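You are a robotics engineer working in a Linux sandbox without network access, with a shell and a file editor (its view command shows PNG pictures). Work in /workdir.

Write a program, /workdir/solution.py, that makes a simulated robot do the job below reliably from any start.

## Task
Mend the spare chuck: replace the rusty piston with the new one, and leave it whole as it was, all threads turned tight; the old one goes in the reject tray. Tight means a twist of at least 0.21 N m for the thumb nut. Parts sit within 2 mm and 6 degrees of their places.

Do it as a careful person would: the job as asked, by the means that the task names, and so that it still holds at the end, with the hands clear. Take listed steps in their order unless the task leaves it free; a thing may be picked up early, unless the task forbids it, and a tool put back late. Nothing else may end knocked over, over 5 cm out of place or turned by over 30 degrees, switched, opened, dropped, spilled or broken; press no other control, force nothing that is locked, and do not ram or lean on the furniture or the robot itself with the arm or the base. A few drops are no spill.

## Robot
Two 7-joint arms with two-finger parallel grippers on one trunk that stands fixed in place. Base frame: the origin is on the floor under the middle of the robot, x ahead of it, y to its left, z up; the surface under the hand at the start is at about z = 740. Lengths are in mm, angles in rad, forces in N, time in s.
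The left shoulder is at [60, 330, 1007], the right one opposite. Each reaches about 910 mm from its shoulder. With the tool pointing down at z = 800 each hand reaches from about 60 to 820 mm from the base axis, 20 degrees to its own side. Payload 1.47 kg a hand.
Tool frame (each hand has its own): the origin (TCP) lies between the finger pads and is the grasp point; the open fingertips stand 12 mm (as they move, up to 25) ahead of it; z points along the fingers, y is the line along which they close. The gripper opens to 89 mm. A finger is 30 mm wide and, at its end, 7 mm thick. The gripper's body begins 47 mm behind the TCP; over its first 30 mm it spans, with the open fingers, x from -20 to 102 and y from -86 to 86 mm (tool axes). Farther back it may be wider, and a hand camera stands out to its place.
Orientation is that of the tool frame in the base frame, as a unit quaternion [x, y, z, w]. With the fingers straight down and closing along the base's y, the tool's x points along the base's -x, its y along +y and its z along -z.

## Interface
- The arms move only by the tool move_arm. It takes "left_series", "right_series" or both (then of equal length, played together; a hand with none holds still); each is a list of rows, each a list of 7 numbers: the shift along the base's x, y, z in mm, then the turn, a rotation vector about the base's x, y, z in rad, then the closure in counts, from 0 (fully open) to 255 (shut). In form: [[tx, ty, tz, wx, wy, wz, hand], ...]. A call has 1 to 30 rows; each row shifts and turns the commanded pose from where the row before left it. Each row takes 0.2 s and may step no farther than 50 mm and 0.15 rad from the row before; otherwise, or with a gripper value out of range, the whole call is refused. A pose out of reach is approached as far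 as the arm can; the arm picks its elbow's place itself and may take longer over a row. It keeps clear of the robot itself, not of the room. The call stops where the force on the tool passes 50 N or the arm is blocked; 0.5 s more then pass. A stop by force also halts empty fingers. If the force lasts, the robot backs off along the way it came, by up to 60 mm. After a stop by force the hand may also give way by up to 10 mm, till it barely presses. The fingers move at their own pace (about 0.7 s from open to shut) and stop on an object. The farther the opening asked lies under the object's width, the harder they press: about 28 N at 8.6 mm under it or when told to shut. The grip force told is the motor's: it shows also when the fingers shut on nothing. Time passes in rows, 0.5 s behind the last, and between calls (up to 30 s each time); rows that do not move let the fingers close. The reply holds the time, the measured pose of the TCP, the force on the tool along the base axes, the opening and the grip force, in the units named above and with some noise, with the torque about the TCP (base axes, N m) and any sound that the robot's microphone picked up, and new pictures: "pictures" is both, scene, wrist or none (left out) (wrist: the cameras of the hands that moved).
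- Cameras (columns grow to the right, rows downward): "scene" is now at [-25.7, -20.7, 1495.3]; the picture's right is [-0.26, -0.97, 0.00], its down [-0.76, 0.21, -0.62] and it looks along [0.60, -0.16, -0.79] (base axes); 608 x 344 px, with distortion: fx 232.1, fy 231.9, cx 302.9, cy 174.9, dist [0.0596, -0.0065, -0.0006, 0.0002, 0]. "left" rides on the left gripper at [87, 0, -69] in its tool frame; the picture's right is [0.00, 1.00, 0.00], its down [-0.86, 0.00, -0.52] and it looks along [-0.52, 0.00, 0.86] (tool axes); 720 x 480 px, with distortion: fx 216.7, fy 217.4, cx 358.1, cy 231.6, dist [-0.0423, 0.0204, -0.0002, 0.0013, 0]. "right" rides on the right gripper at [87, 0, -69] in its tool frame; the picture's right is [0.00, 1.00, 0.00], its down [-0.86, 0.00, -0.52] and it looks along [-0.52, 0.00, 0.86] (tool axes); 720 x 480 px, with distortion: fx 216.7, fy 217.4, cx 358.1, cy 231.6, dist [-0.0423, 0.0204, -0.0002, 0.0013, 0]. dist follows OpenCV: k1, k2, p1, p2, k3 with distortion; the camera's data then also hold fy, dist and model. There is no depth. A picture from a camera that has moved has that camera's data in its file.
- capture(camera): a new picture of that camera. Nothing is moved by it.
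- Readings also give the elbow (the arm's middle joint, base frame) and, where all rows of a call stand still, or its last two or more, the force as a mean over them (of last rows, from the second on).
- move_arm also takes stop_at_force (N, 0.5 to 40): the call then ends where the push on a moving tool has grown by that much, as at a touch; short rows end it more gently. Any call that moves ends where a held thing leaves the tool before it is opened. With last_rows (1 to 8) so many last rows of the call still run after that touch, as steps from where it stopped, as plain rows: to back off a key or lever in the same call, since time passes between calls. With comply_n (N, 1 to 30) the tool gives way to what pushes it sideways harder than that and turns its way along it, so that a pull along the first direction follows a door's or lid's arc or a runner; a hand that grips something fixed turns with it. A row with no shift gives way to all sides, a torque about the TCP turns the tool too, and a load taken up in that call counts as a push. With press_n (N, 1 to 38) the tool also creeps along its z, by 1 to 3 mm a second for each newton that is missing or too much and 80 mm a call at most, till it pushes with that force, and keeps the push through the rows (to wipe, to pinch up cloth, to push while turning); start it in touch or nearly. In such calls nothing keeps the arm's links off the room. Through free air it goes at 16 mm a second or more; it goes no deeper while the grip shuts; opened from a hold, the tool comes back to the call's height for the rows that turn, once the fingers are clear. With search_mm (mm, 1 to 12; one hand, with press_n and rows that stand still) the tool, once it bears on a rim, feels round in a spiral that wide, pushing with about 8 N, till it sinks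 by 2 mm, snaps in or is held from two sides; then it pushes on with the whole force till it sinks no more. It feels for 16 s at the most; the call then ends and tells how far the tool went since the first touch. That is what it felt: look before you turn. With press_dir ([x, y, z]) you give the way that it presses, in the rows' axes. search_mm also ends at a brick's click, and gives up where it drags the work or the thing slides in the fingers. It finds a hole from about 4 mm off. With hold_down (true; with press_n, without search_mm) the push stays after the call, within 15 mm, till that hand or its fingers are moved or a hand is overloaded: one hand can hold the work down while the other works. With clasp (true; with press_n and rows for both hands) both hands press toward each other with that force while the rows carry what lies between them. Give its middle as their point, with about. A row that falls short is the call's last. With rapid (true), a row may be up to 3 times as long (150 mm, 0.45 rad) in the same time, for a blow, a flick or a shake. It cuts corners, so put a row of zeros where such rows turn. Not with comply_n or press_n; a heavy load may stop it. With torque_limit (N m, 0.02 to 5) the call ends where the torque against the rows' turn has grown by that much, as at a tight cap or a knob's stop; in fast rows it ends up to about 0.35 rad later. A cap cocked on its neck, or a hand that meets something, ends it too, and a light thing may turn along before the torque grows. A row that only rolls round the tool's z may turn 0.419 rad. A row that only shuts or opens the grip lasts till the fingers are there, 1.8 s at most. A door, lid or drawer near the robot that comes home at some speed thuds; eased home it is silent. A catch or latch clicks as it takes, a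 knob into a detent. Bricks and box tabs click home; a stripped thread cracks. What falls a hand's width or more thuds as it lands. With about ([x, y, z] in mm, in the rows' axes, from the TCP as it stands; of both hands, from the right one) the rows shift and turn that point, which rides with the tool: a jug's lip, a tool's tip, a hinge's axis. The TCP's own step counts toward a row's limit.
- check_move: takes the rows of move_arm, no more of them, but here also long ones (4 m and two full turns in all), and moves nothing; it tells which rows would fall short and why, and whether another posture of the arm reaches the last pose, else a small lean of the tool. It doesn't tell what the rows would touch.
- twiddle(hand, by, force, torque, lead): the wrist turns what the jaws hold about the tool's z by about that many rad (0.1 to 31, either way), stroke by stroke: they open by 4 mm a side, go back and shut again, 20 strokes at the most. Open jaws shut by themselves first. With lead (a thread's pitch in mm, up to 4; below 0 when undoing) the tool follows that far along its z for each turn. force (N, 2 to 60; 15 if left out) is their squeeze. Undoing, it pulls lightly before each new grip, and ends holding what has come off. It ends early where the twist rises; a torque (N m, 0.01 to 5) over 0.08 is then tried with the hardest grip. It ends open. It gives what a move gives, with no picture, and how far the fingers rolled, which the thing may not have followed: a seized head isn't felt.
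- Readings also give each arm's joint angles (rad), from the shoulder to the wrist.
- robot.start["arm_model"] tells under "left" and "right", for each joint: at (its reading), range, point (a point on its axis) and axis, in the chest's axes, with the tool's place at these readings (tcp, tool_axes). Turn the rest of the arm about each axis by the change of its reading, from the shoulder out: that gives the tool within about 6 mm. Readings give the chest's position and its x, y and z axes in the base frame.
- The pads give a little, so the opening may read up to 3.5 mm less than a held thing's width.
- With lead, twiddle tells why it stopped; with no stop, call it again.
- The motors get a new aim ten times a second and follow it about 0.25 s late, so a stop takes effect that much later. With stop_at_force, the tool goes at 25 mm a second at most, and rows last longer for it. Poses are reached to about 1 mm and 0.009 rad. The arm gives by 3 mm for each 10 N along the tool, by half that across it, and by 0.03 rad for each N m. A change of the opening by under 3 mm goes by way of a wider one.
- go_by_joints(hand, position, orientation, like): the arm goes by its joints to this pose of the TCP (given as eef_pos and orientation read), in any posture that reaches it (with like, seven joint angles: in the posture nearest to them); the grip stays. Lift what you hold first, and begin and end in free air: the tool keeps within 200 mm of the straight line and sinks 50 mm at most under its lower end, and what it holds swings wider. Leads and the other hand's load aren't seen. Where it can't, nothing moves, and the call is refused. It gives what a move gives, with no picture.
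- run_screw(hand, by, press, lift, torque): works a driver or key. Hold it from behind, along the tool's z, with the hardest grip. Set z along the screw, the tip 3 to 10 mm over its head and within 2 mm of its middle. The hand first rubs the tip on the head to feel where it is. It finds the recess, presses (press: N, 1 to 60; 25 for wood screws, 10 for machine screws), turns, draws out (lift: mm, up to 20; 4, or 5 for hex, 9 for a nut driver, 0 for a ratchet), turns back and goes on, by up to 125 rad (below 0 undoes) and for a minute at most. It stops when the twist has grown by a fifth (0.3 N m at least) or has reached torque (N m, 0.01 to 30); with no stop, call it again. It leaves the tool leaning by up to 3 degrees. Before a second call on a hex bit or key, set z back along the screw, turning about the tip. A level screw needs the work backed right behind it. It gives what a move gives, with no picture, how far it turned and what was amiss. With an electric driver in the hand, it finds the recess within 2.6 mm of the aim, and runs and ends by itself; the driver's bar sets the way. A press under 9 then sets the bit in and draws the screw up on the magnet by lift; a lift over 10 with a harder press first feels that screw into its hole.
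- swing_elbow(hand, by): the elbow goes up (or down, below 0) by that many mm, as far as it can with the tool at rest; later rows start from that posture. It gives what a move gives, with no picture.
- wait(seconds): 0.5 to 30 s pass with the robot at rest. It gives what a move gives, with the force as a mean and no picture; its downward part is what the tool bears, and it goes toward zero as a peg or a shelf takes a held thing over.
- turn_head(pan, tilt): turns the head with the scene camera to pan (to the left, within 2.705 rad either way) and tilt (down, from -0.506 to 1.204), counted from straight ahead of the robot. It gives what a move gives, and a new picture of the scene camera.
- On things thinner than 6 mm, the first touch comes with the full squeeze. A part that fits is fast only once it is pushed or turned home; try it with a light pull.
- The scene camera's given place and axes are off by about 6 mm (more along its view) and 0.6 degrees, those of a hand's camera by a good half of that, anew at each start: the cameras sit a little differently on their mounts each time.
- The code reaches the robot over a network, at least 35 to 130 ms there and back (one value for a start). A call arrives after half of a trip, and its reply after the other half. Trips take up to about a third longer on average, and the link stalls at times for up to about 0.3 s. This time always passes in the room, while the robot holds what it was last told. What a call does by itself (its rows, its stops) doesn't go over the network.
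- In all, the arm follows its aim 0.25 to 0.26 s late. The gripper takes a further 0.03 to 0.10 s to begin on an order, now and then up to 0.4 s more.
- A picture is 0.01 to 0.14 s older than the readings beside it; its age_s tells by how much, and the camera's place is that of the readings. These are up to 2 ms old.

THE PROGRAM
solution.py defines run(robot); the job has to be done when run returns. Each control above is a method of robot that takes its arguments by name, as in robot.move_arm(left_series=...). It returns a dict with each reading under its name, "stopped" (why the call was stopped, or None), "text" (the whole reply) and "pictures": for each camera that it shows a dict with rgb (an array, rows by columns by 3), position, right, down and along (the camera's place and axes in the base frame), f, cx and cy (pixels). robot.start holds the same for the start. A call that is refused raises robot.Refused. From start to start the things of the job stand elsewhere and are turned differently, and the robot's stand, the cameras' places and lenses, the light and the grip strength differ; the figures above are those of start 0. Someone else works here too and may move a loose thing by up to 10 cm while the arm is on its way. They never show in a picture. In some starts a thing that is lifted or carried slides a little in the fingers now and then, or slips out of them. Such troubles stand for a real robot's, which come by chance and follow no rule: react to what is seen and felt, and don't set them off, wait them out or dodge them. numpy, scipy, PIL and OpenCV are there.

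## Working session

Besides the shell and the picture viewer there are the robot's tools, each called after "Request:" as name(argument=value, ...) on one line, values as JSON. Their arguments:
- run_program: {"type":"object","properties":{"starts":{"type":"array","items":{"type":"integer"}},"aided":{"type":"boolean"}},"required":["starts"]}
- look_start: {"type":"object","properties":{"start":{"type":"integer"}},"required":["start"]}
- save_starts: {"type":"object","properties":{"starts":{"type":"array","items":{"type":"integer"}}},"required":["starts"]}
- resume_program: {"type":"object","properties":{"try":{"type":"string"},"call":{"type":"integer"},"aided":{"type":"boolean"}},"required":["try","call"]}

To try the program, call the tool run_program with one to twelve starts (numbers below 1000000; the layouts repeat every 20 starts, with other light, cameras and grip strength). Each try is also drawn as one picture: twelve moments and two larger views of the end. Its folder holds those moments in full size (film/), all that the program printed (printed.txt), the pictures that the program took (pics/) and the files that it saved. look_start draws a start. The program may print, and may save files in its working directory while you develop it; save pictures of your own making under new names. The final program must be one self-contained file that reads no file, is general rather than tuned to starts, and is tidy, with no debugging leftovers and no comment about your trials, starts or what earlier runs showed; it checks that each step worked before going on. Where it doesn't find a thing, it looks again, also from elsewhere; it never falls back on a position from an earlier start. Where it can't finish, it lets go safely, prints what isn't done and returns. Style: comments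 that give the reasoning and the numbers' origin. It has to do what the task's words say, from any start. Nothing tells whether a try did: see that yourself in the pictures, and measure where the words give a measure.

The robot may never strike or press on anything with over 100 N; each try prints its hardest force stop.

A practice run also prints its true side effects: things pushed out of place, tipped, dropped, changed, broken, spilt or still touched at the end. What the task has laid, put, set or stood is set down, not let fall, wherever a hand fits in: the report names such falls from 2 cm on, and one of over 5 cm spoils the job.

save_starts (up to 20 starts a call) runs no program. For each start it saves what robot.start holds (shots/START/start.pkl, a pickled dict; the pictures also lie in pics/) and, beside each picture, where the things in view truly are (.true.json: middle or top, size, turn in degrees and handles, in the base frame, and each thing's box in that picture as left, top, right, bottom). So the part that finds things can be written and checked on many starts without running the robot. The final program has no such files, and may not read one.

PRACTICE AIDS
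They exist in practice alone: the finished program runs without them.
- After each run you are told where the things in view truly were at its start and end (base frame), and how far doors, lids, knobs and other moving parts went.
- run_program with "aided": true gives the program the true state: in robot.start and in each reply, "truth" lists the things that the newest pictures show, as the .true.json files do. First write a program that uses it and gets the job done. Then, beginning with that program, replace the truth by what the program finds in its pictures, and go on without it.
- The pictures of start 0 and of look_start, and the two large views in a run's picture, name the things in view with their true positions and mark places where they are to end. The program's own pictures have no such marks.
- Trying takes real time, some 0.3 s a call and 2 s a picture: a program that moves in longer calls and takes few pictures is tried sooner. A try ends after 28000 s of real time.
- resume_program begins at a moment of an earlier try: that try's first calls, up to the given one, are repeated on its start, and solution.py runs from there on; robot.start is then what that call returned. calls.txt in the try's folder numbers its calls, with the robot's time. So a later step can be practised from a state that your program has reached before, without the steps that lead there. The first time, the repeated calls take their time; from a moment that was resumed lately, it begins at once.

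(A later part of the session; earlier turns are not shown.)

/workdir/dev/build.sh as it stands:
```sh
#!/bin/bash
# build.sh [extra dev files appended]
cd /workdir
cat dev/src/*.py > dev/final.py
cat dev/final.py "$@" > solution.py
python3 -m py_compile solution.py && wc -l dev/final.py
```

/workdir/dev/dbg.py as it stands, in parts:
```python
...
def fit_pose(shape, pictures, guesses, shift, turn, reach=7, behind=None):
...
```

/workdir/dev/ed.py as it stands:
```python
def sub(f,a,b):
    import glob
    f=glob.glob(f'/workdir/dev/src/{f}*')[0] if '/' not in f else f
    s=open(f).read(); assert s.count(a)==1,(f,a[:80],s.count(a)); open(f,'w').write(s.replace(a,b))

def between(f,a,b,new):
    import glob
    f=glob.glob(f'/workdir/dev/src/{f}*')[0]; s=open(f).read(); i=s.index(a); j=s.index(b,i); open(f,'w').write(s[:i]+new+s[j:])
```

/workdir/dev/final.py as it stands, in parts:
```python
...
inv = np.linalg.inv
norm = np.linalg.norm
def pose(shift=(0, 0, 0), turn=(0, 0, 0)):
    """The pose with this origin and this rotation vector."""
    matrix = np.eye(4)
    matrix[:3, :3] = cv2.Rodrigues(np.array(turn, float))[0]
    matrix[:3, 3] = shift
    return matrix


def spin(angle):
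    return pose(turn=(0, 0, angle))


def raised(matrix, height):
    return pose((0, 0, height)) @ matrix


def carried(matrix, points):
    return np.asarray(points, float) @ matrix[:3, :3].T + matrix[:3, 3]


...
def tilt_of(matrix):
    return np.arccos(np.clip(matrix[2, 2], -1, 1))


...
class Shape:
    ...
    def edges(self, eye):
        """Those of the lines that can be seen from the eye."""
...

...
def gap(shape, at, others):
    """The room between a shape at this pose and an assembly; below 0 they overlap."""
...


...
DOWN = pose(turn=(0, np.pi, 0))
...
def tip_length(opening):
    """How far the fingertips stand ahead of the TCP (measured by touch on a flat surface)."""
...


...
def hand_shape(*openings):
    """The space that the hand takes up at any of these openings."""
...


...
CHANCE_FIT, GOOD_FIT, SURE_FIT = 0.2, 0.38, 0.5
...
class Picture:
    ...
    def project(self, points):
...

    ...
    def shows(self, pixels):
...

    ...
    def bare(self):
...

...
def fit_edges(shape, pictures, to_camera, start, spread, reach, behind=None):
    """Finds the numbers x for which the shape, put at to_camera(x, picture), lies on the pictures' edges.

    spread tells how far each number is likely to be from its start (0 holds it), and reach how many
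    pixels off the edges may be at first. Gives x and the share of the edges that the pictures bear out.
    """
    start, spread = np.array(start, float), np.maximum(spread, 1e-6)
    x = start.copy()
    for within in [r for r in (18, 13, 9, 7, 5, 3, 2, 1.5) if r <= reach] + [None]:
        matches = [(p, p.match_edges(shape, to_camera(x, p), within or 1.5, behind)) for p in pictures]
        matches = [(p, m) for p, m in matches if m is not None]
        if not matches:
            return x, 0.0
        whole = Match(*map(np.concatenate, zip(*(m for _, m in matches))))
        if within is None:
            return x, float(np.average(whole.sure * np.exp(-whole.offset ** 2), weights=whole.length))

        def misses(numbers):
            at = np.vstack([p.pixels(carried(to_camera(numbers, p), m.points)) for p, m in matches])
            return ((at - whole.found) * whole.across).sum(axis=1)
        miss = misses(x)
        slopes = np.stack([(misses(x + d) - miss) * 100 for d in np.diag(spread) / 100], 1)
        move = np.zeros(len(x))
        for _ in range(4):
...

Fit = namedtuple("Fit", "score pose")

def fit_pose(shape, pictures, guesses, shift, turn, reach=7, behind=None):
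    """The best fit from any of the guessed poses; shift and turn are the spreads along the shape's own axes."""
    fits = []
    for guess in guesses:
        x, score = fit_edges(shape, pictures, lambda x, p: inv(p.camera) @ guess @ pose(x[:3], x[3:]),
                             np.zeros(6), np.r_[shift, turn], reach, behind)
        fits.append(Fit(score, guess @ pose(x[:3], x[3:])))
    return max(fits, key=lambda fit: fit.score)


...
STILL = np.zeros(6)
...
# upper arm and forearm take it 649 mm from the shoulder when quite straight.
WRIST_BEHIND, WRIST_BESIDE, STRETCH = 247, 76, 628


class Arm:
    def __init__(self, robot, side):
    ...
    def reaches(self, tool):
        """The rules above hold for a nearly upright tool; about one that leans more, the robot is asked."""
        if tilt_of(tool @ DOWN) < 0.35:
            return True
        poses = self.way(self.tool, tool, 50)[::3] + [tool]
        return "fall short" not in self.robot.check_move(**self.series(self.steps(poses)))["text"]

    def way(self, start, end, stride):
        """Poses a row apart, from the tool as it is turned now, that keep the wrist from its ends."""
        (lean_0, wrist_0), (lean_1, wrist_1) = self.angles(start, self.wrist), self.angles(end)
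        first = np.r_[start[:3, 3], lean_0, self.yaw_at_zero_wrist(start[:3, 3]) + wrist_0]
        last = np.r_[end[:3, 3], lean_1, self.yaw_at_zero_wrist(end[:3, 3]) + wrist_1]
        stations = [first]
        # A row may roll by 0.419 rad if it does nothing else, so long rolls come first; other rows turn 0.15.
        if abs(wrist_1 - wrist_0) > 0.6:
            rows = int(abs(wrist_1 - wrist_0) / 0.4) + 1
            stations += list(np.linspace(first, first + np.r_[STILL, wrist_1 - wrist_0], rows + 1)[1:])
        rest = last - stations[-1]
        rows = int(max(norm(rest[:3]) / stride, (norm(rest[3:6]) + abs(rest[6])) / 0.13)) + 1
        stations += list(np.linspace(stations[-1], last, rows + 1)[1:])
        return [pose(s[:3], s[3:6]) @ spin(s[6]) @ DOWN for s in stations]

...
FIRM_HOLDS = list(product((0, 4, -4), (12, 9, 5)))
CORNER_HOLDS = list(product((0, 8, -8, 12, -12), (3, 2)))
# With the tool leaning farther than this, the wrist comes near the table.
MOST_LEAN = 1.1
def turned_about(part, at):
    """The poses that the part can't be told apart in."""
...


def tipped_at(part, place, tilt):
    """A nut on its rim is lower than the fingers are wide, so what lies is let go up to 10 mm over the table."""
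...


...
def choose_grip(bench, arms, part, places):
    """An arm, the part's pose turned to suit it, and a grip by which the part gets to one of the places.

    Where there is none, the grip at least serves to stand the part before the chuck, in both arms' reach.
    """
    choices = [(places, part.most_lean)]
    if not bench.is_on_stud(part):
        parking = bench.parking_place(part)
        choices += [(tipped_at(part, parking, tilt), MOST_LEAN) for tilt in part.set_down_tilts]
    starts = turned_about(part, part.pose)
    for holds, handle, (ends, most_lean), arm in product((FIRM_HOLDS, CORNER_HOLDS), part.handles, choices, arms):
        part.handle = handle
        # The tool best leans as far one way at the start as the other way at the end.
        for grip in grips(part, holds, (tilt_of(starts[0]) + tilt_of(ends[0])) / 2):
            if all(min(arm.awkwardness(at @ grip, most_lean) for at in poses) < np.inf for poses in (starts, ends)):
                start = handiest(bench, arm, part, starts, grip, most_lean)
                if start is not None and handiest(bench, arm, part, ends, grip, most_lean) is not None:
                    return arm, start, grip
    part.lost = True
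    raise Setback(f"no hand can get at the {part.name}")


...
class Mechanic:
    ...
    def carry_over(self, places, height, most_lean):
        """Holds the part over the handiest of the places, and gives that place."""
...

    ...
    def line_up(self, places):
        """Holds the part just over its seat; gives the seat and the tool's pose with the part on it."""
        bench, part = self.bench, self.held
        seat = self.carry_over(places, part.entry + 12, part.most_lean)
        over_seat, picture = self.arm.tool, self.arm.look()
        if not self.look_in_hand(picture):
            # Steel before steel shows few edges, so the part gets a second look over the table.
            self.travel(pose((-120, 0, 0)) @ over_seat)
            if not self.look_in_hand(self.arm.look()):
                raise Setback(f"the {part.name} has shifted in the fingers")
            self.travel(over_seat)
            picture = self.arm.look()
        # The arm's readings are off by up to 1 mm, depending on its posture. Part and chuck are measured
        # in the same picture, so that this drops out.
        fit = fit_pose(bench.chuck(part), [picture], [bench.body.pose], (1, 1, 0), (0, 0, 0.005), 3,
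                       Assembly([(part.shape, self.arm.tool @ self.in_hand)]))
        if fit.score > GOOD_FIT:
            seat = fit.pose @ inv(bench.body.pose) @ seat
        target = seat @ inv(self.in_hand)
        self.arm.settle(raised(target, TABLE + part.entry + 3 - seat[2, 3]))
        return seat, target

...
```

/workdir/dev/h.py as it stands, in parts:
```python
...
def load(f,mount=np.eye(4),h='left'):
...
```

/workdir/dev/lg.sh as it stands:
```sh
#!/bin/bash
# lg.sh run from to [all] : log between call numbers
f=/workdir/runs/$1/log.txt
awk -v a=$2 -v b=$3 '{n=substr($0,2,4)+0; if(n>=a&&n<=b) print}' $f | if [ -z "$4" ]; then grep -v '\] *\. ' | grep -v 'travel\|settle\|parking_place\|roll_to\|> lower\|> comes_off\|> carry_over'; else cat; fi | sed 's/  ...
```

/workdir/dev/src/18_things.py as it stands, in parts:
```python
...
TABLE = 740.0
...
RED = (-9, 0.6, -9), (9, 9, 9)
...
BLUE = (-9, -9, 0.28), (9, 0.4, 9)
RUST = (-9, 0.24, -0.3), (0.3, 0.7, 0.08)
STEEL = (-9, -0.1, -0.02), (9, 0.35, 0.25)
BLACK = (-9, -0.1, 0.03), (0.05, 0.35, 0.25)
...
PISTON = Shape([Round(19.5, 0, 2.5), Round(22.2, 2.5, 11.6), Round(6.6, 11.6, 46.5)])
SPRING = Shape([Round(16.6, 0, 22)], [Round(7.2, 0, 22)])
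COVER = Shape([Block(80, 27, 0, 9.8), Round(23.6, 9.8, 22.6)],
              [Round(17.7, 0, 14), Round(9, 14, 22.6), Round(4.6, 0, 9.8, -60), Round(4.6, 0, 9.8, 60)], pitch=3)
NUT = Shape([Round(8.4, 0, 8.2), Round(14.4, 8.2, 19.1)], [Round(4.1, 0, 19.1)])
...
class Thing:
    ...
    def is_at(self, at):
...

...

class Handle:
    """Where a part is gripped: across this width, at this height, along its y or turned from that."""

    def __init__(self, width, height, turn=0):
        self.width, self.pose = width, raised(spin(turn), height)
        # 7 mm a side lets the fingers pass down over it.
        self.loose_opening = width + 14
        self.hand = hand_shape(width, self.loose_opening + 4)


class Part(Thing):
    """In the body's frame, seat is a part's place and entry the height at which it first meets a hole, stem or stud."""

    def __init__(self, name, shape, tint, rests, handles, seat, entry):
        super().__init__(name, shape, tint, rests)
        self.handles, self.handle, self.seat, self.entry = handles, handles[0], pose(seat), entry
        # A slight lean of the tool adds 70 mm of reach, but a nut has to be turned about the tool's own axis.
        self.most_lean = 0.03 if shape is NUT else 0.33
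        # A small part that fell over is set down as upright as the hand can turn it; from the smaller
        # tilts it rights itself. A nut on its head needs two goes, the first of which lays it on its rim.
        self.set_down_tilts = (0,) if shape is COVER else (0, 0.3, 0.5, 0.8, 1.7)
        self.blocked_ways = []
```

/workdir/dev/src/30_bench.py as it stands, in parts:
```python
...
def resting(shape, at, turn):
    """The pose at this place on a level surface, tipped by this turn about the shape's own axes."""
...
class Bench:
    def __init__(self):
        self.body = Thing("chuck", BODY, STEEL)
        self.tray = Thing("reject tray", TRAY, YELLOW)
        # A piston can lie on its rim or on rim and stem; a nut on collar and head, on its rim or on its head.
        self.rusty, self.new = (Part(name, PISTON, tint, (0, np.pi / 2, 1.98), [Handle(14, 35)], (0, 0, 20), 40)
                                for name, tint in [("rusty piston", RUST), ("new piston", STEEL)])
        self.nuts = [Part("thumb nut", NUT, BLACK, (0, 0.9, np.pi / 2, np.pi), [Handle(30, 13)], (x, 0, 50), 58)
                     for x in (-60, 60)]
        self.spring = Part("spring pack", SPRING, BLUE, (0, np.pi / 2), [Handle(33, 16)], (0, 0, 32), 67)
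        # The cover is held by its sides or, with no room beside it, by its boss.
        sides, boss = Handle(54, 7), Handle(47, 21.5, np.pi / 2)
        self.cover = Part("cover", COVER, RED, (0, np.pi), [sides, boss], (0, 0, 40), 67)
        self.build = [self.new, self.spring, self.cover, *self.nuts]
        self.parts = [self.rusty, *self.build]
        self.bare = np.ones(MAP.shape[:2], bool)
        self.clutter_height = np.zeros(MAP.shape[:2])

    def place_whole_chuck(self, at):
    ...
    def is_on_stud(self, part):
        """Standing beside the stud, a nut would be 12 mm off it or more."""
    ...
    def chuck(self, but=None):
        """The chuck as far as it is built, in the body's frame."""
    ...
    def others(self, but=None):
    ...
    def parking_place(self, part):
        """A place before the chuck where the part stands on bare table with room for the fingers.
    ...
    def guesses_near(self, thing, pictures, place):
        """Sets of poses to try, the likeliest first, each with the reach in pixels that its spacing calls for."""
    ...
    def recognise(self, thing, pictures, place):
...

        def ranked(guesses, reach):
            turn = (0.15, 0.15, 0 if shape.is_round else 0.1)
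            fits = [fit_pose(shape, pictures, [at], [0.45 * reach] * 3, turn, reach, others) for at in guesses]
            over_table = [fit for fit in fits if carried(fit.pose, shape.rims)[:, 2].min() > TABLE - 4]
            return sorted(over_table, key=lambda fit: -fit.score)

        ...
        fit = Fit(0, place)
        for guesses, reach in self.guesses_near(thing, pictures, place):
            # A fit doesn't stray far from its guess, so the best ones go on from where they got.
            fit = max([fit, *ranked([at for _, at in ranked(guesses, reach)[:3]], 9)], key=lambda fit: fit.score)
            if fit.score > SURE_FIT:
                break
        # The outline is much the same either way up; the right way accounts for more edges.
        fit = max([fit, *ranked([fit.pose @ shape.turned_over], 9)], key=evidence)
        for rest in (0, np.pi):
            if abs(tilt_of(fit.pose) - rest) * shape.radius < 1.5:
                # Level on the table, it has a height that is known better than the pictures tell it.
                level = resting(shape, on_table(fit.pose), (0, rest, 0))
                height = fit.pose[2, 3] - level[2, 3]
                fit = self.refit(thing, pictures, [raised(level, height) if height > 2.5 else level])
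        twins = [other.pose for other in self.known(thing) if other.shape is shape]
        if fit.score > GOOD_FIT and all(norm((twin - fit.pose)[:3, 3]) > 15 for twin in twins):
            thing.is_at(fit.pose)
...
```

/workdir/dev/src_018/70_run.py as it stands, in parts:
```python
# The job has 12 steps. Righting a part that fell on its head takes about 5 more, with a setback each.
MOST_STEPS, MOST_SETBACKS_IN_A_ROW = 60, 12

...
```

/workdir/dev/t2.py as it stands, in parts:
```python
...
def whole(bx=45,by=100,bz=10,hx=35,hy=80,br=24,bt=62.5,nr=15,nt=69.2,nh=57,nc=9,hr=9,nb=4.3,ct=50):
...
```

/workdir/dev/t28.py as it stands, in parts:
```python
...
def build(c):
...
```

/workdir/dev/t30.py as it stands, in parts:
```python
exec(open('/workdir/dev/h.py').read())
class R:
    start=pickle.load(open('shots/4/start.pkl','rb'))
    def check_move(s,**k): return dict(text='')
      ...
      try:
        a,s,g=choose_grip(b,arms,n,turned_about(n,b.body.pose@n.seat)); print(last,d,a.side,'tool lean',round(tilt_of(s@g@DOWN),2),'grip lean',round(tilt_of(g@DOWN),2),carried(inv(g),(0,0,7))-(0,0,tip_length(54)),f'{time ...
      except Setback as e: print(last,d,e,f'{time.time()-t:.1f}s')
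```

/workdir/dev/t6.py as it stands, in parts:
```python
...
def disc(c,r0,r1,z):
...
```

View /workdir/pics/a.png

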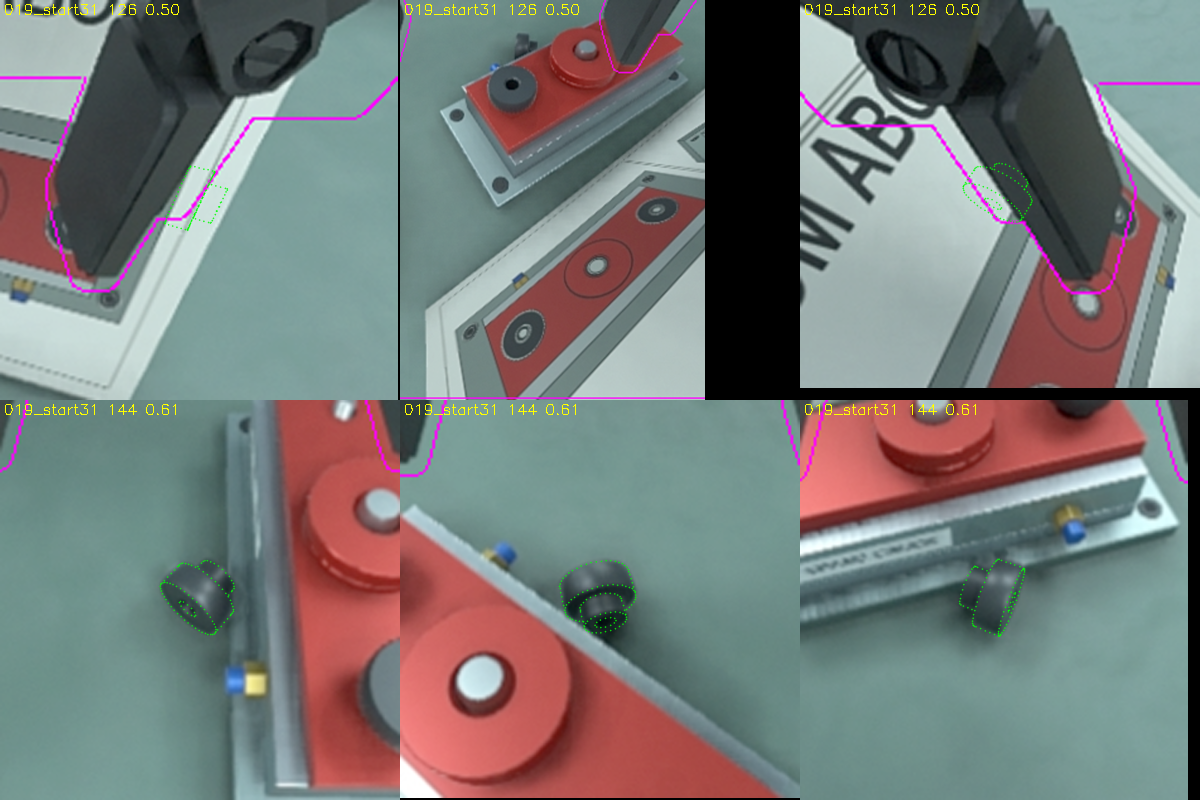

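```bash
cd /workdir && python3 - <<'E'
exec(open('/workdir/dev/ed.py').read())
# count of edges
sub('20','''pixels off the edges may be at first. Gives x and the share of the edges that the pictures bear out.
''','''pixels off the edges may be at first. Gives x, the share of the edge points that the pictures bear
    out, and how many points could be checked.
''')
sub('20','return x, 0.0\n','return x, 0.0, 0\n')
sub('20','return x, float(np.average(whole.sure * np.exp(-whole.offset ** 2), weights=whole.length))','return x, np.average(whole.sure * np.exp(-whole.offset ** 2), weights=whole.length), len(whole.points)')
sub('20','Fit = namedtuple("Fit", "score pose")','Fit = namedtuple("Fit", "score pose points", defaults=(0,))')
sub('20','''        x, score = fit_edges(shape, pictures, lambda x, p: inv(p.camera) @ guess @ pose(x[:3], x[3:]),
                             np.zeros(6), np.r_[shift, turn], reach, behind)
        fits.append(Fit(score, guess @ pose(x[:3], x[3:])))''','''        x, score, points = fit_edges(shape, pictures, lambda x, p: inv(p.camera) @ guess @ pose(x[:3], x[3:]),
                                     np.zeros(6), np.r_[shift, turn], reach, behind)
        fits.append(Fit(score, guess @ pose(x[:3], x[3:]), points))''')
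between('30','        def ranked(guesses, reach):','        for rest in (0, np.pi):','''        def is_plausible(fit):
            rims = carried(fit.pose, shape.rims)
            in_view = np.mean([picture.shows(picture.project(rims)) for picture in pictures])
            return in_view > 0.5 and rims[:, 2].min() > TABLE - 4

        def ranked(guesses, reach):
            turn = (0.15, 0.15, 0 if shape.is_round else 0.1)
            fits = [fit_pose(shape, pictures, [at], [0.45 * reach] * 3, turn, reach, others) for at in guesses]
            return sorted(filter(is_plausible, fits), key=lambda fit: -fit.score)
        fit = Fit(0, place)
        for guesses, reach in self.guesses_near(thing, pictures, place):
            # A fit doesn't stray far from its guess, so the best ones go on from where they got.
            best = [first.pose for first in ranked(guesses, reach)[:3]]
            fit = max([fit, *ranked(best, 9)], key=lambda fit: fit.score)
            if fit.score > SURE_FIT:
                break
        if np.pi in thing.rests:
            # Its outline is much the same either way up; the right way accounts for more edges.
            either_way = [fit, *ranked([fit.pose @ shape.turned_over], 9)]
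            fit = max(either_way, key=lambda fit: (fit.score - CHANCE_FIT) * fit.points)
''')
between('40','        stations = [first]\n','        return [pose(s[:3]','''        # A row may roll by 0.419 rad if it does nothing else, so a long roll is done apart; other rows turn 0.15.
        roll = np.r_[STILL, wrist_1 - wrist_0] * (abs(wrist_1 - wrist_0) > 0.6)
        rest = last - roll - first
        rows = int(max(norm(rest[:3]) / stride, (norm(rest[3:6]) + abs(rest[6])) / 0.13)) + 1
        stations = np.linspace(first, first + rest, rows + 1)
        # The wrist angle is known well only with the tool nearly upright, so that is where it rolls.
        k = np.argmin(np.maximum(norm(stations[:, 3:6], axis=1), UPRIGHT))
        rolling = np.linspace(stations[k], stations[k] + roll, int(np.ceil(abs(roll[6]) / 0.4)) + 1)
        stations = [*stations[:k], *rolling, *(stations[k + 1:] + roll)]
''')
sub('40','if tilt_of(tool @ DOWN) < 0.35:','if tilt_of(tool @ DOWN) < UPRIGHT:')
sub('40','''WRIST_BEHIND, WRIST_BESIDE, STRETCH = 247, 76, 628
''','''WRIST_BEHIND, WRIST_BESIDE, STRETCH = 247, 76, 628
# Up to this lean of the tool, wrist angle and reach follow from these figures.
UPRIGHT = 0.35
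''')
sub('40','"""The rules above hold for a nearly upright tool; about one that leans more, the robot is asked."""','"""About a tool that leans far, the robot is asked."""')
between('18','class Handle:','class Part(Thing)','''class Handle:
    """Where a part is gripped: across this width, at this height, along its y or turned from that.

    The fingers come down over it with this much play a side.
    """

    def __init__(self, width, height, turn=0, play=7):
        self.width, self.pose, self.loose_opening = width, raised(spin(turn), height), width + 2 * play
        self.hand = hand_shape(width, self.loose_opening + play / 2)


''')
between('30','        # A piston can lie on its rim','        self.build =','''        # A piston can lie on its rim or on rim and stem; it is held by its stem or else by its disc.
        handles = [Handle(14, 35), Handle(44.5, 7, play=3)]
        self.rusty, self.new = (Part(name, PISTON, tint, (0, np.pi / 2, 1.98), handles, (0, 0, 20), 40)
                                for name, tint in [("rusty piston", RUST), ("new piston", STEEL)])
        handles = [Handle(33, 16), Handle(33, 11, play=3)]
        self.spring = Part("spring pack", SPRING, BLUE, (0, np.pi / 2), handles, (0, 0, 32), 67)
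        # The cover is held by its sides or else by its boss.
        handles = [Handle(54, 7), Handle(47, 21.5, np.pi / 2)]
        self.cover = Part("cover", COVER, RED, (0, np.pi), handles, (0, 0, 40), 67)
        # A nut can lie on collar and head, on its rim or on its head; it is held by its head or else by its collar.
        handles = [Handle(30, 13), Handle(30, 13, play=3), Handle(17, 4, play=3)]
        self.nuts = [Part("thumb nut", NUT, BLACK, (0, 0.9, np.pi / 2, np.pi), handles, (x, 0, 50), 58)
                     for x in (-60, 60)]
''')
sub('18','''    """In the body's frame, seat is a part's place and entry the height at which it first meets a hole, stem or stud."""
''','''    """A part of the chuck. It is fitted by its first handle; the others serve to get it out of a tight spot.

    In the body's frame, seat is its place and entry the height at which it first meets a hole, stem or stud.
    """
''')
between('50','    choices = [(places, part.most_lean)]','        # The tool best leans','''    choices = [(part.handles[0], places, part.most_lean)]
    if not bench.is_on_stud(part):
        parking = bench.parking_place(part)
        choices += [(handle, tipped_at(part, parking, tilt), MOST_LEAN)
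                    for handle in part.handles for tilt in part.set_down_tilts]
    starts = turned_about(part, part.pose)
    for holds, (handle, ends, most_lean), arm in product((FIRM_HOLDS, CORNER_HOLDS), choices, arms):
        part.handle = handle
''')
sub('60','''        seat = self.carry_over(places, part.entry + 12, part.most_lean)
''','''        seat = self.carry_over(places if part.handle is part.handles[0] else [], part.entry + 12, part.most_lean)
''')
E
cat > dev/t31.py <<'E'
# grips for parts lying against the chuck
exec(open('/workdir/dev/h.py').read())
class R:
    start=pickle.load(open('shots/4/start.pkl','rb'))
    def check_move(s,**k): return dict(text='')
arms=[Arm(R(),'left'),Arm(R(),'right')]
jobs=[(n,t,y) for n,ts in [('nut',(.9,np.pi/2)),('spring',(np.pi/2,)),('rusty',(np.pi/2,1.98))] for t in ts for y in (0,45,90,135,180)]+[('nut',np.pi,0),('nut',0,0),('cover',0,90),('cover',0,75)]
for name,tilt,yaw in jobs[int(sys.argv[1])::2]:
    b=Bench(); b.place_whole_chuck(pose((610,50,740))@spin(np.pi/2)); b.tray.is_at(pose((-25,-250,0))@b.body.pose); b.bare[:20]=False
    n=b.nuts[1] if name=='nut' else getattr(b,name)
    for p in (*b.nuts,b.cover,b.spring)[:dict(nut=0,cover=2,spring=3,rusty=4)[name]]: p.is_at(b.parking_place(p))
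    for x in np.arange(580,400,-.5):
        at=resting(n.shape,pose((x,44,740))@spin(np.radians(yaw)),(0,tilt,0))
        if gap(n.shape,at,b.others(n))>0: break
    n.is_at(at); t=time.time()
    try:
        a,s,g=choose_grip(b,arms,n,turned_about(n,b.body.pose@n.seat)); print(name,round(tilt,2),yaw,a.side,'handle',n.handles.index(n.handle),'tool lean',round(tilt_of(s@g@DOWN),2),'grip lean',round(tilt_of(g@DOWN),2),(inv(g)@n.handle.pose)[:3,3]-(0,0,tip_length(n.handle.width)),f'{time.time()-t:.0f}s',flush=True)
    except Setback as e: print(name,round(tilt,2),yaw,e,f'{time.time()-t:.0f}s',flush=True)
E
export OMP_NUM_THREADS=1 OPENBLAS_NUM_THREADS=1
(for k in 0 1; do timeout 560 python3 dev/t31.py $k > /tmp/g$k.txt 2>&1 & done; wait); sort /tmp/g[01].txt
```

```text
cover 0 75 left handle 0 tool lean 0.0 grip lean 0.0 [-4.  0. -5.] 0s
cover 0 90 left handle 1 tool lean 0.0 grip lean 0.0 [  0.   0. -12.] 1s
nut 0 0 left handle 0 tool lean 0.0 grip lean 0.0 [ 4.  0. -9.] 0s
nut 0.9 0 left handle 0 tool lean 0.1 grip lean 1.0 [-4.  0. -5.] 4s
nut 0.9 135 left handle 1 tool lean 0.3 grip lean 0.6 [ 8.  0. -2.] 69s
nut 0.9 180 left handle 0 tool lean 0.5 grip lean 0.4 [-0.  0. -5.] 1s
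nut 0.9 45 left handle 1 tool lean 0.28 grip lean 0.8 [-4.  0. -5.] 23s
nut 0.9 90 no hand can get at the thumb nut 110s
nut 1.57 0 left handle 0 tool lean 0.33 grip lean 1.9 [ 4.  0. -5.] 7s
nut 1.57 135 right handle 0 tool lean 0.36 grip lean 1.5 [-12.   0.  -2.] 31s
nut 1.57 180 left handle 0 tool lean 0.87 grip lean 0.7 [-4.  0. -5.] 2s
nut 1.57 45 left handle 0 tool lean 0.35 grip lean 1.6 [-12.   0.  -3.] 33s
nut 1.57 90 no hand can get at the thumb nut 67s
nut 3.14 0 left handle 0 tool lean 0.74 grip lean 2.4 [-12.   0.  -3.] 19s
rusty 1.57 0 left handle 1 tool lean 0.37 grip lean 1.2 [ 0.  0. -5.] 14s
rusty 1.57 135 left handle 0 tool lean 0.77 grip lean 0.8 [  0.   0. -12.] 1s
rusty 1.57 180 left handle 0 tool lean 0.77 grip lean 0.8 [  0.   0. -12.] 1s
rusty 1.57 45 left handle 1 tool lean 0.5 grip lean 1.2 [-4.  0. -5.] 21s
rusty 1.57 90 left handle 0 tool lean 0.83 grip lean 0.8 [ 0.  0. -5.] 1s
rusty 1.98 0 left handle 1 tool lean 0.59 grip lean 1.5 [ 0.  0. -5.] 9s
rusty 1.98 135 right handle 0 tool lean 0.48 grip lean 1.5 [ 4.  0. -5.] 3s
rusty 1.98 180 right handle 0 tool lean 0.48 grip lean 1.5 [ 4.  0. -5.] 3s
rusty 1.98 45 left handle 1 tool lean 0.59 grip lean 1.5 [ 0.  0. -5.] 9s
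rusty 1.98 90 left handle 0 tool lean 0.18 grip lean 1.9 [-8.  0. -2.] 24s
spring 1.57 0 left handle 0 tool lean 0.03 grip lean 1.6 [ 4.  0. -5.] 3s
spring 1.57 135 right handle 0 tool lean 0.57 grip lean 1.0 [-4.  0. -5.] 1s
spring 1.57 180 left handle 0 tool lean 1.07 grip lean 0.5 [-4.  0. -5.] 1s
spring 1.57 45 left handle 1 tool lean 0.36 grip lean 1.5 [ 4.  0. -5.] 16s
spring 1.57 90 no hand can get at the spring pack 68s
```

```bash
cd /workdir && python3 - <<'E'
exec(open('/workdir/dev/ed.py').read())
sub('18','''    def __init__(self, width, height, turn=0, play=7):
        self.width, self.pose, self.loose_opening = width, raised(spin(turn), height), width + 2 * play''','''    def __init__(self, width, height, turn=(0, 0, 0), play=7):
        self.width, self.pose, self.loose_opening = width, pose((0, 0, height), turn), width + 2 * play''')
sub('18','''class Handle:
''','''ALONG_X, ALONG_Z = (0, 0, np.pi / 2), (np.pi / 2, 0, 0)


class Handle:
''')
sub('30','Handle(47, 21.5, np.pi / 2)','Handle(47, 21.5, ALONG_X)')
sub('30','''        handles = [Handle(33, 16), Handle(33, 11, play=3)]''','''        # The spring pack can lie on its side; it is held across or else by its ends.
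        handles = [Handle(33, 16), Handle(33, 11, play=3), Handle(22, 11, ALONG_Z)]''')
sub('30','Handle(17, 4, play=3)]','Handle(19, 9.5, ALONG_Z)]')
sub('30','or else by its collar.','or else by its ends.')
E
sed -i 's/^for name,tilt,yaw in jobs/jobs=[(n,t,y) for n,t in [("nut",.9),("nut",np.pi\/2),("spring",np.pi\/2)] for y in (65,90,115)]\n&/' dev/t31.py
export OMP_NUM_THREADS=1 OPENBLAS_NUM_THREADS=1
(for k in 0 1; do timeout 560 python3 dev/t31.py $k > /tmp/g$k.txt 2>&1 & done; wait); sort /tmp/g[01].txt
```

```text
nut 0.9 115 no hand can get at the thumb nut 118s
nut 0.9 65 left handle 0 tool lean 0.46 grip lean 0.6 [-12.   0.  -2.] 42s
nut 0.9 90 no hand can get at the thumb nut 113s
nut 1.57 115 left handle 2 tool lean 0.03 grip lean 1.57 [-8.  0. -3.] 92s
nut 1.57 65 right handle 2 tool lean 0.2 grip lean 1.57 [-0.  0. -5.] 28s
nut 1.57 90 right handle 2 tool lean 0.2 grip lean 1.57 [-0.  0. -5.] 32s
spring 1.57 115 left handle 2 tool lean 0.49 grip lean 1.57 [-0.  0. -9.] 36s
spring 1.57 65 right handle 2 tool lean 0.49 grip lean 1.57 [-0.  0. -9.] 30s
spring 1.57 90 right handle 2 tool lean 0.2 grip lean 1.57 [  0.   0. -12.] 35s
```

```bash
cd /workdir && python3 dev/mkcases.py | cut -c1-20; export OMP_NUM_THREADS=1 OPENBLAS_NUM_THREADS=1
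(for k in 0 1; do timeout 565 python3 dev/t28.py $k 2 "c['name'] in ('thumb nut','cover') and (c['d']<130 or c['name']=='thumb nut') or '019' in c['run'] and c['d']<90" > /tmp/r$k.txt 2>&1 & done; wait) ; cat /tmp/r[01].txt | cut -d' ' -f1 | sort | uniq -c; cat /tmp/r[01].txt | grep -v '^GOOD\|^none'; grep -h ^none /tmp/r[01].txt | sed 's/.*score //' | sort -rn | head -3; tail -qn1 /tmp/r[01].txt
python3 - <<'E'
import pickle
for n in range(50,60):
    d=pickle.load(open(f'runs/019_start33/p{n}.pkl','rb')); print(n,d['call'],[(t['name'][:6],t['centre']) for t in d['truth'] or [] if 'centre' in t and t['name'][0]=='r'])
E
```

```text
301 Counter({('sprin
      5 
    148 GOOD
      1 MISS
      1 StopIteration
      1 Traceback
      1 WRONG
     27 none
WRONG 58 017_start11 thumb nut d 547 old False score 0.45 err 552.4 tilt 149/0 n 22 2s
Traceback (most recent call last):
  File "/workdir/dev/t28.py", line 25, in <module>
    b,th,Ps,place=build(c); _f=fit_pose; sc=[]; t=time.process_time()
                  ~~~~~^^^
  File "/workdir/dev/t28.py", line 9, in build
    th=next(p for p in b.parts if p.name==c['name']); free=[p for p in b.parts if p is not th]
StopIteration
MISS 286 019_start33 spring pack d 8 old True score 0.61 err 3.2 tilt 86/90 n 10 1s
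0.75 err 240.6 tilt 80/0 n 20 1s
0.44 err 231.3 tilt 81/0 n 20 1s
0.44 err 167.5 tilt 75/0 n 121 8s
StopIteration
GOOD 299 019_start5 spring pack d 5 old True score 0.59 err 1.0 tilt 89/90 n 12 1s
50 245 [('rusty ', [659.0, 50.0, 784.0]), ('reject', [635.0, -200.0, 752.0])]
51 253 [('rusty ', [549.0, -233.0, 764.0]), ('reject', [638.0, -223.0, 752.0])]
52 255 [('rusty ', [549.0, -233.0, 764.0]), ('reject', [638.0, -223.0, 752.0])]
53 257 [('rusty ', [549.0, -233.0, 764.0]), ('reject', [638.0, -223.0, 752.0])]
54 259 [('rusty ', [549.0, -233.0, 764.0]), ('reject', [638.0, -223.0, 752.0])]
55 261 [('rusty ', [549.0, -233.0, 764.0]), ('reject', [638.0, -223.0, 752.0])]
56 263 [('rusty ', [549.0, -233.0, 764.0]), ('reject', [638.0, -223.0, 752.0])]
57 265 [('rusty ', [549.0, -233.0, 764.0]), ('reject', [638.0, -223.0, 752.0])]
58 267 [('rusty ', [549.0, -233.0, 764.0]), ('reject', [638.0, -223.0, 752.0])]
59 269 [('rusty ', [549.0, -233.0, 764.0]), ('reject', [638.0, -223.0, 752.0])]
```

```bash
cd /workdir && cat > /tmp/q.py <<'E'
import sys; sys.argv=['x']
exec(open('dev/t28.py').read().split("\nif __name__=='__main__':\n  sel")[0])
v=[]
for i,c in enumerate(C):
    if c['d']>90 or 'tray' in c['name'] or i<150: continue
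    b,th,Ps,place=build(c); rims=th.shape.rims-(0,0,th.shape.height/2); rims=carried(pose(c['own']['centre'])@spin(np.radians(c['own']['yaw'])),rims)
    s=[p.shows(p.project(rims)).mean() for p in Ps]; v.append((round(np.mean(s),2),i,c['name'],round(c['d']),np.round(s,2).tolist(),c['own']['centre']))
for a in sorted(v)[:8]: print(a)
E
python3 /tmp/q.py
```

```text
(np.float64(0.49), 286, 'spring pack', 8, [0.22, 0.94, 0.32], [797.0, 26.0, 757.0])
(np.float64(0.95), 291, 'rusty piston', 1, [0.91, 1.0, 0.95], [619.0, -190.0, 767.0])
(np.float64(0.99), 208, 'cover', 8, [0.97, 0.99, 1.0], [563.0, 49.0, 803.0])
(np.float64(1.0), 150, 'rusty piston', 17, [1.0, 1.0, 1.0], [570.0, 109.0, 791.0])
(np.float64(1.0), 151, 'new piston', 4, [1.0, 1.0, 1.0], [471.0, 66.0, 764.0])
(np.float64(1.0), 152, 'new piston', 7, [1.0, 1.0, 1.0], [416.0, 47.0, 764.0])
(np.float64(1.0), 153, 'new piston', 2, [1.0, 1.0, 1.0], [560.0, 100.0, 784.0])
(np.float64(1.0), 154, 'thumb nut', 10, [1.0, 1.0, 1.0], [610.0, -60.0, 807.0])
```

```bash
cd /workdir && sed -i 's/return in_view > 0.5 and/return in_view > 0.4 and/' dev/src/30_bench.py && n=$(grep "does not go home" runs/019_start25/log.txt | head -1 | cut -c2-5) && W=200 dev/lg.sh 019_start25 $((n-12)) $((n+5)) all | grep -v 'travel\|settle\|> lower' | tail -26; grep -B3 "met something" runs/019_start31/log.txt | sed 's/  */ /g' | cut -c1-160;  grep -m3 "FIT.*spring pack \[" runs/019_start31/log.txt | sed 's/  */ /g' | cut -c1-200
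```

```text
[ 417 786.6] . l 1 [-0.65 0.43 -1.97 0. 0. 0. ] -> [609.9, -0.3, 831.4] F [0.3, -0.3, -1.4] M [0.0, 0.0, 0.01] op 14.0 27.3 J7 1.998 [ 0.7 0.7 -0.2] 
[ 417 786.6] FORCED DROP new piston row 0 [ 0.11 0.38 43.25]
[ 418 787.8] . l 3 [-0.02 0.36 -0.57 0. 0. 0. ] -> [610.4, 0.4, 831.0] F [0.17, 0.02, -0.2] M [0.02, 0.0, -0.02] op 21.3 0.1 J7 2.004 [ 0.7 0.7 -0.2] 
[ 419 788.9] . l 1 [0. 0. 0. 0. 0. 0.] -> [609.6, 0.5, 831.0] F [-1.56, 0.29, 0.89] M [0.01, 0.15, 0.01] op 14.1 28.0 J7 2.004 [ 0.7 0.7 -0.2] 
[ 419 788.9] < line_up = [(609.7,-0.5,760.0 tilt 0.0 yaw -90.3),(609.9,0.2,807.6 tilt 179.8 yaw 89.7)] 
[ 419 788.9] > push_home new piston (609.9,0.2,807.6 tilt 179.8 yaw 89.7)
[ 420 790.2] . l 23 [ 0. 0. -33.42 0. 0. 0. ] {'stop_at_force': 5} -> [610.0, 0.5, 831.0] F [-0.3, 0.1, -0.1] M [0.03, 0.04, -0.01] op 14.1 28.0 J7 2.004 [ 0.7 0.7 -0.2] stopped in row 4 (left hand): 
[ 420 790.2] < lower = 23.419 
[ 421 799.5] . l 5 [0. 0. 0. 0. 0. 0.] {'press_n': 8, 'search_mm': 3, 'press_dir': [0, 0, -1]} -> [608.3, 1.7, 830.6] F [-0.66, 0.7, 7.58] M [0.04, 0.05, -0.03] op 14.1 27.7 J7 2.002 [ 0.7 0.7 -0.2] s
[ 422 800.8] . l 23 [ 0. 0. -33.02 0. 0. 0. ] {'stop_at_force': 5} -> [608.4, 1.8, 830.5] F [-0.3, 0.2, 1.2] M [0.01, -0.04, -0.01] op 14.1 28.2 J7 2.002 [ 0.7 0.7 -0.2] stopped in row 3 (left hand): 
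[ 422 800.8] < lower = 22.919 
[ 422 800.8] SETBACK the new piston does not go home
[ 422 800.8] > recover 
[ 422 800.8] > park 
[ 422 800.8] < parking_place new piston = (490.0,80.0,740.0 tilt 0.0 yaw -70.0) 
[ 422 800.8] > carry_over [(490.0,80.0,740.0 tilt 0.0 yaw -70.0)..36] 55 1.100
[ 423 803.8] . l 12 [-118.33 78.96 12.08 0. 0.03 0.18] -> [489.6, 81.4, 842.9] F [-0.7, 0.5, -2.4] M [0.01, 0.0, -0.02] op 14.1 28.0 J7 2.18 [ 0.8 0.3 -0.3] 
[ 423 803.8] < carry_over = (490.0,80.0,740.0 tilt 0.0 yaw -80.0) 
[ 423 803.8] > set_down (490.0,80.0,740.0 tilt 0.0 yaw -80.0)
[ 424 804.7] . l 2 [0. 0. 0. 0. 0. 0.] {'pictures': 'wrist'} -> [489.7, 81.4, 842.9] F [-0.42, 0.11, -1.53] M [0.03, 0.01, 0.03] op 14.1 27.6 J7 2.18 [ 0.8 0.3 -0.3] 
[ 424 804.7] IN HAND new piston ['109:0.19', '110:0.26', '111:0.33', '112:0.46', '113:0.47'] (0.6,-0.2,-47.6 tilt 0.2 yaw 0.0) -> (0.6,-0.2,-47.6 tilt 0.2 yaw 0.0) | new pisto err [ 0.5 -3.4 10.6] til
[ 425 807.6] . l 24 [ 0. 0. -65.32 0. 0. 0. ] {'stop_at_force': 5} -> [489.9, 80.3, 801.7] F [0.2, -0.4, -0.8] M [-0.02, -0.01, 0.01] op 13.9 28.1 J7 2.152 [ 0.8 0.4 -0.3] stopped in row 11 (left hand
[ 426 808.6] . l 15 [ 0. 0. -24.12 0. 0. 0. ] {'stop_at_force': 5} -> [490.2, 80.8, 800.8] F [-0.7, -0.2, -1.8] M [-0.01, 0.0, -0.02] op 13.9 27.6 J7 2.15 [ 0.8 0.4 -0.3] stopped in row 2 (left hand):
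[ 426 808.6] < lower = 13.219 
[ 426 808.6] > let_go new piston (490.0,80.0,740.0 tilt 0.0 yaw -80.0)
[ 427 809.6] . l 1 [0. 0. 0. 0. 0. 0.] -> [490.4, 80.7, 800.9] F [-0.11, 0.03, -0.52] M [0.02, -0.05, -0.01] op 28.3 0.0 J7 2.15 [ 0.8 0.4 -0.3] 
[ 222 403.8] . l 1 [-0.04 -0.09 0. -0. -0. 0. ] -> [487.8, 55.9, 852.2] F [0.1, 0.1, -0.8] M [-0.03, 0.02, 0.0] op 46.5 0.0 J7 2.737 [ 1.3 0.2 -0.5] 
[ 223 408.0] . l 17 [ 0. 0. -84.31 0. 0. 0. ] {'stop_at_force': 5} -> [487.5, 55.7, 771.8] F [0.9, 0.7, 1.2] M [0.02, 0.09, 0.0] op 46.5 0.0 J7 3.037 [ 1.2 0.5 
[ 224 408.9] . l 1 [ 0. 0. -3.91 0. 0. 0. ] {'stop_at_force': 5} -> [487.4, 55.9, 771.5] F [-0.2, 1.5, 1.0] M [0.03, 0.12, -0.08] op 46.6 0.1 J7 3.035 [ 1.2 0.5
[ 224 408.9] SETBACK the fingers met something over the spring pack
[ 165 331.5] FIT45 spring pack [pic28,pic29,pic30] 13 score 0.82 (519.0,53.0,755.6 tilt 90.1 yaw -2.4) | disc spri err [ 0. 0.2 -1.5] tilt 90
[ 238 434.9] FIT63 spring pack [pic42,pic43,pic44] 13 score 0.80 (497.0,55.1,756.1 tilt 89.7 yaw -2.6) | disc spri err [-0. -0. -0.8] tilt 90
[ 291 490.2] FIT66 spring pack [pic50,pic51,pic52] 14 score 0.64 (452.8,52.4,762.0 tilt 180.0 yaw -0.0) | disc spri err [-0.2 -0.6 0. ] tilt 180
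```

```bash
cd /workdir && sed -i 's/MOST_STEPS, MOST_SETBACKS_IN_A_ROW = 60, 12/MOST_STEPS, MOST_SETBACKS_IN_A_ROW = 80, 18/' dev/src/70_run.py && dev/build.sh
```

```text
1470 dev/final.py
```

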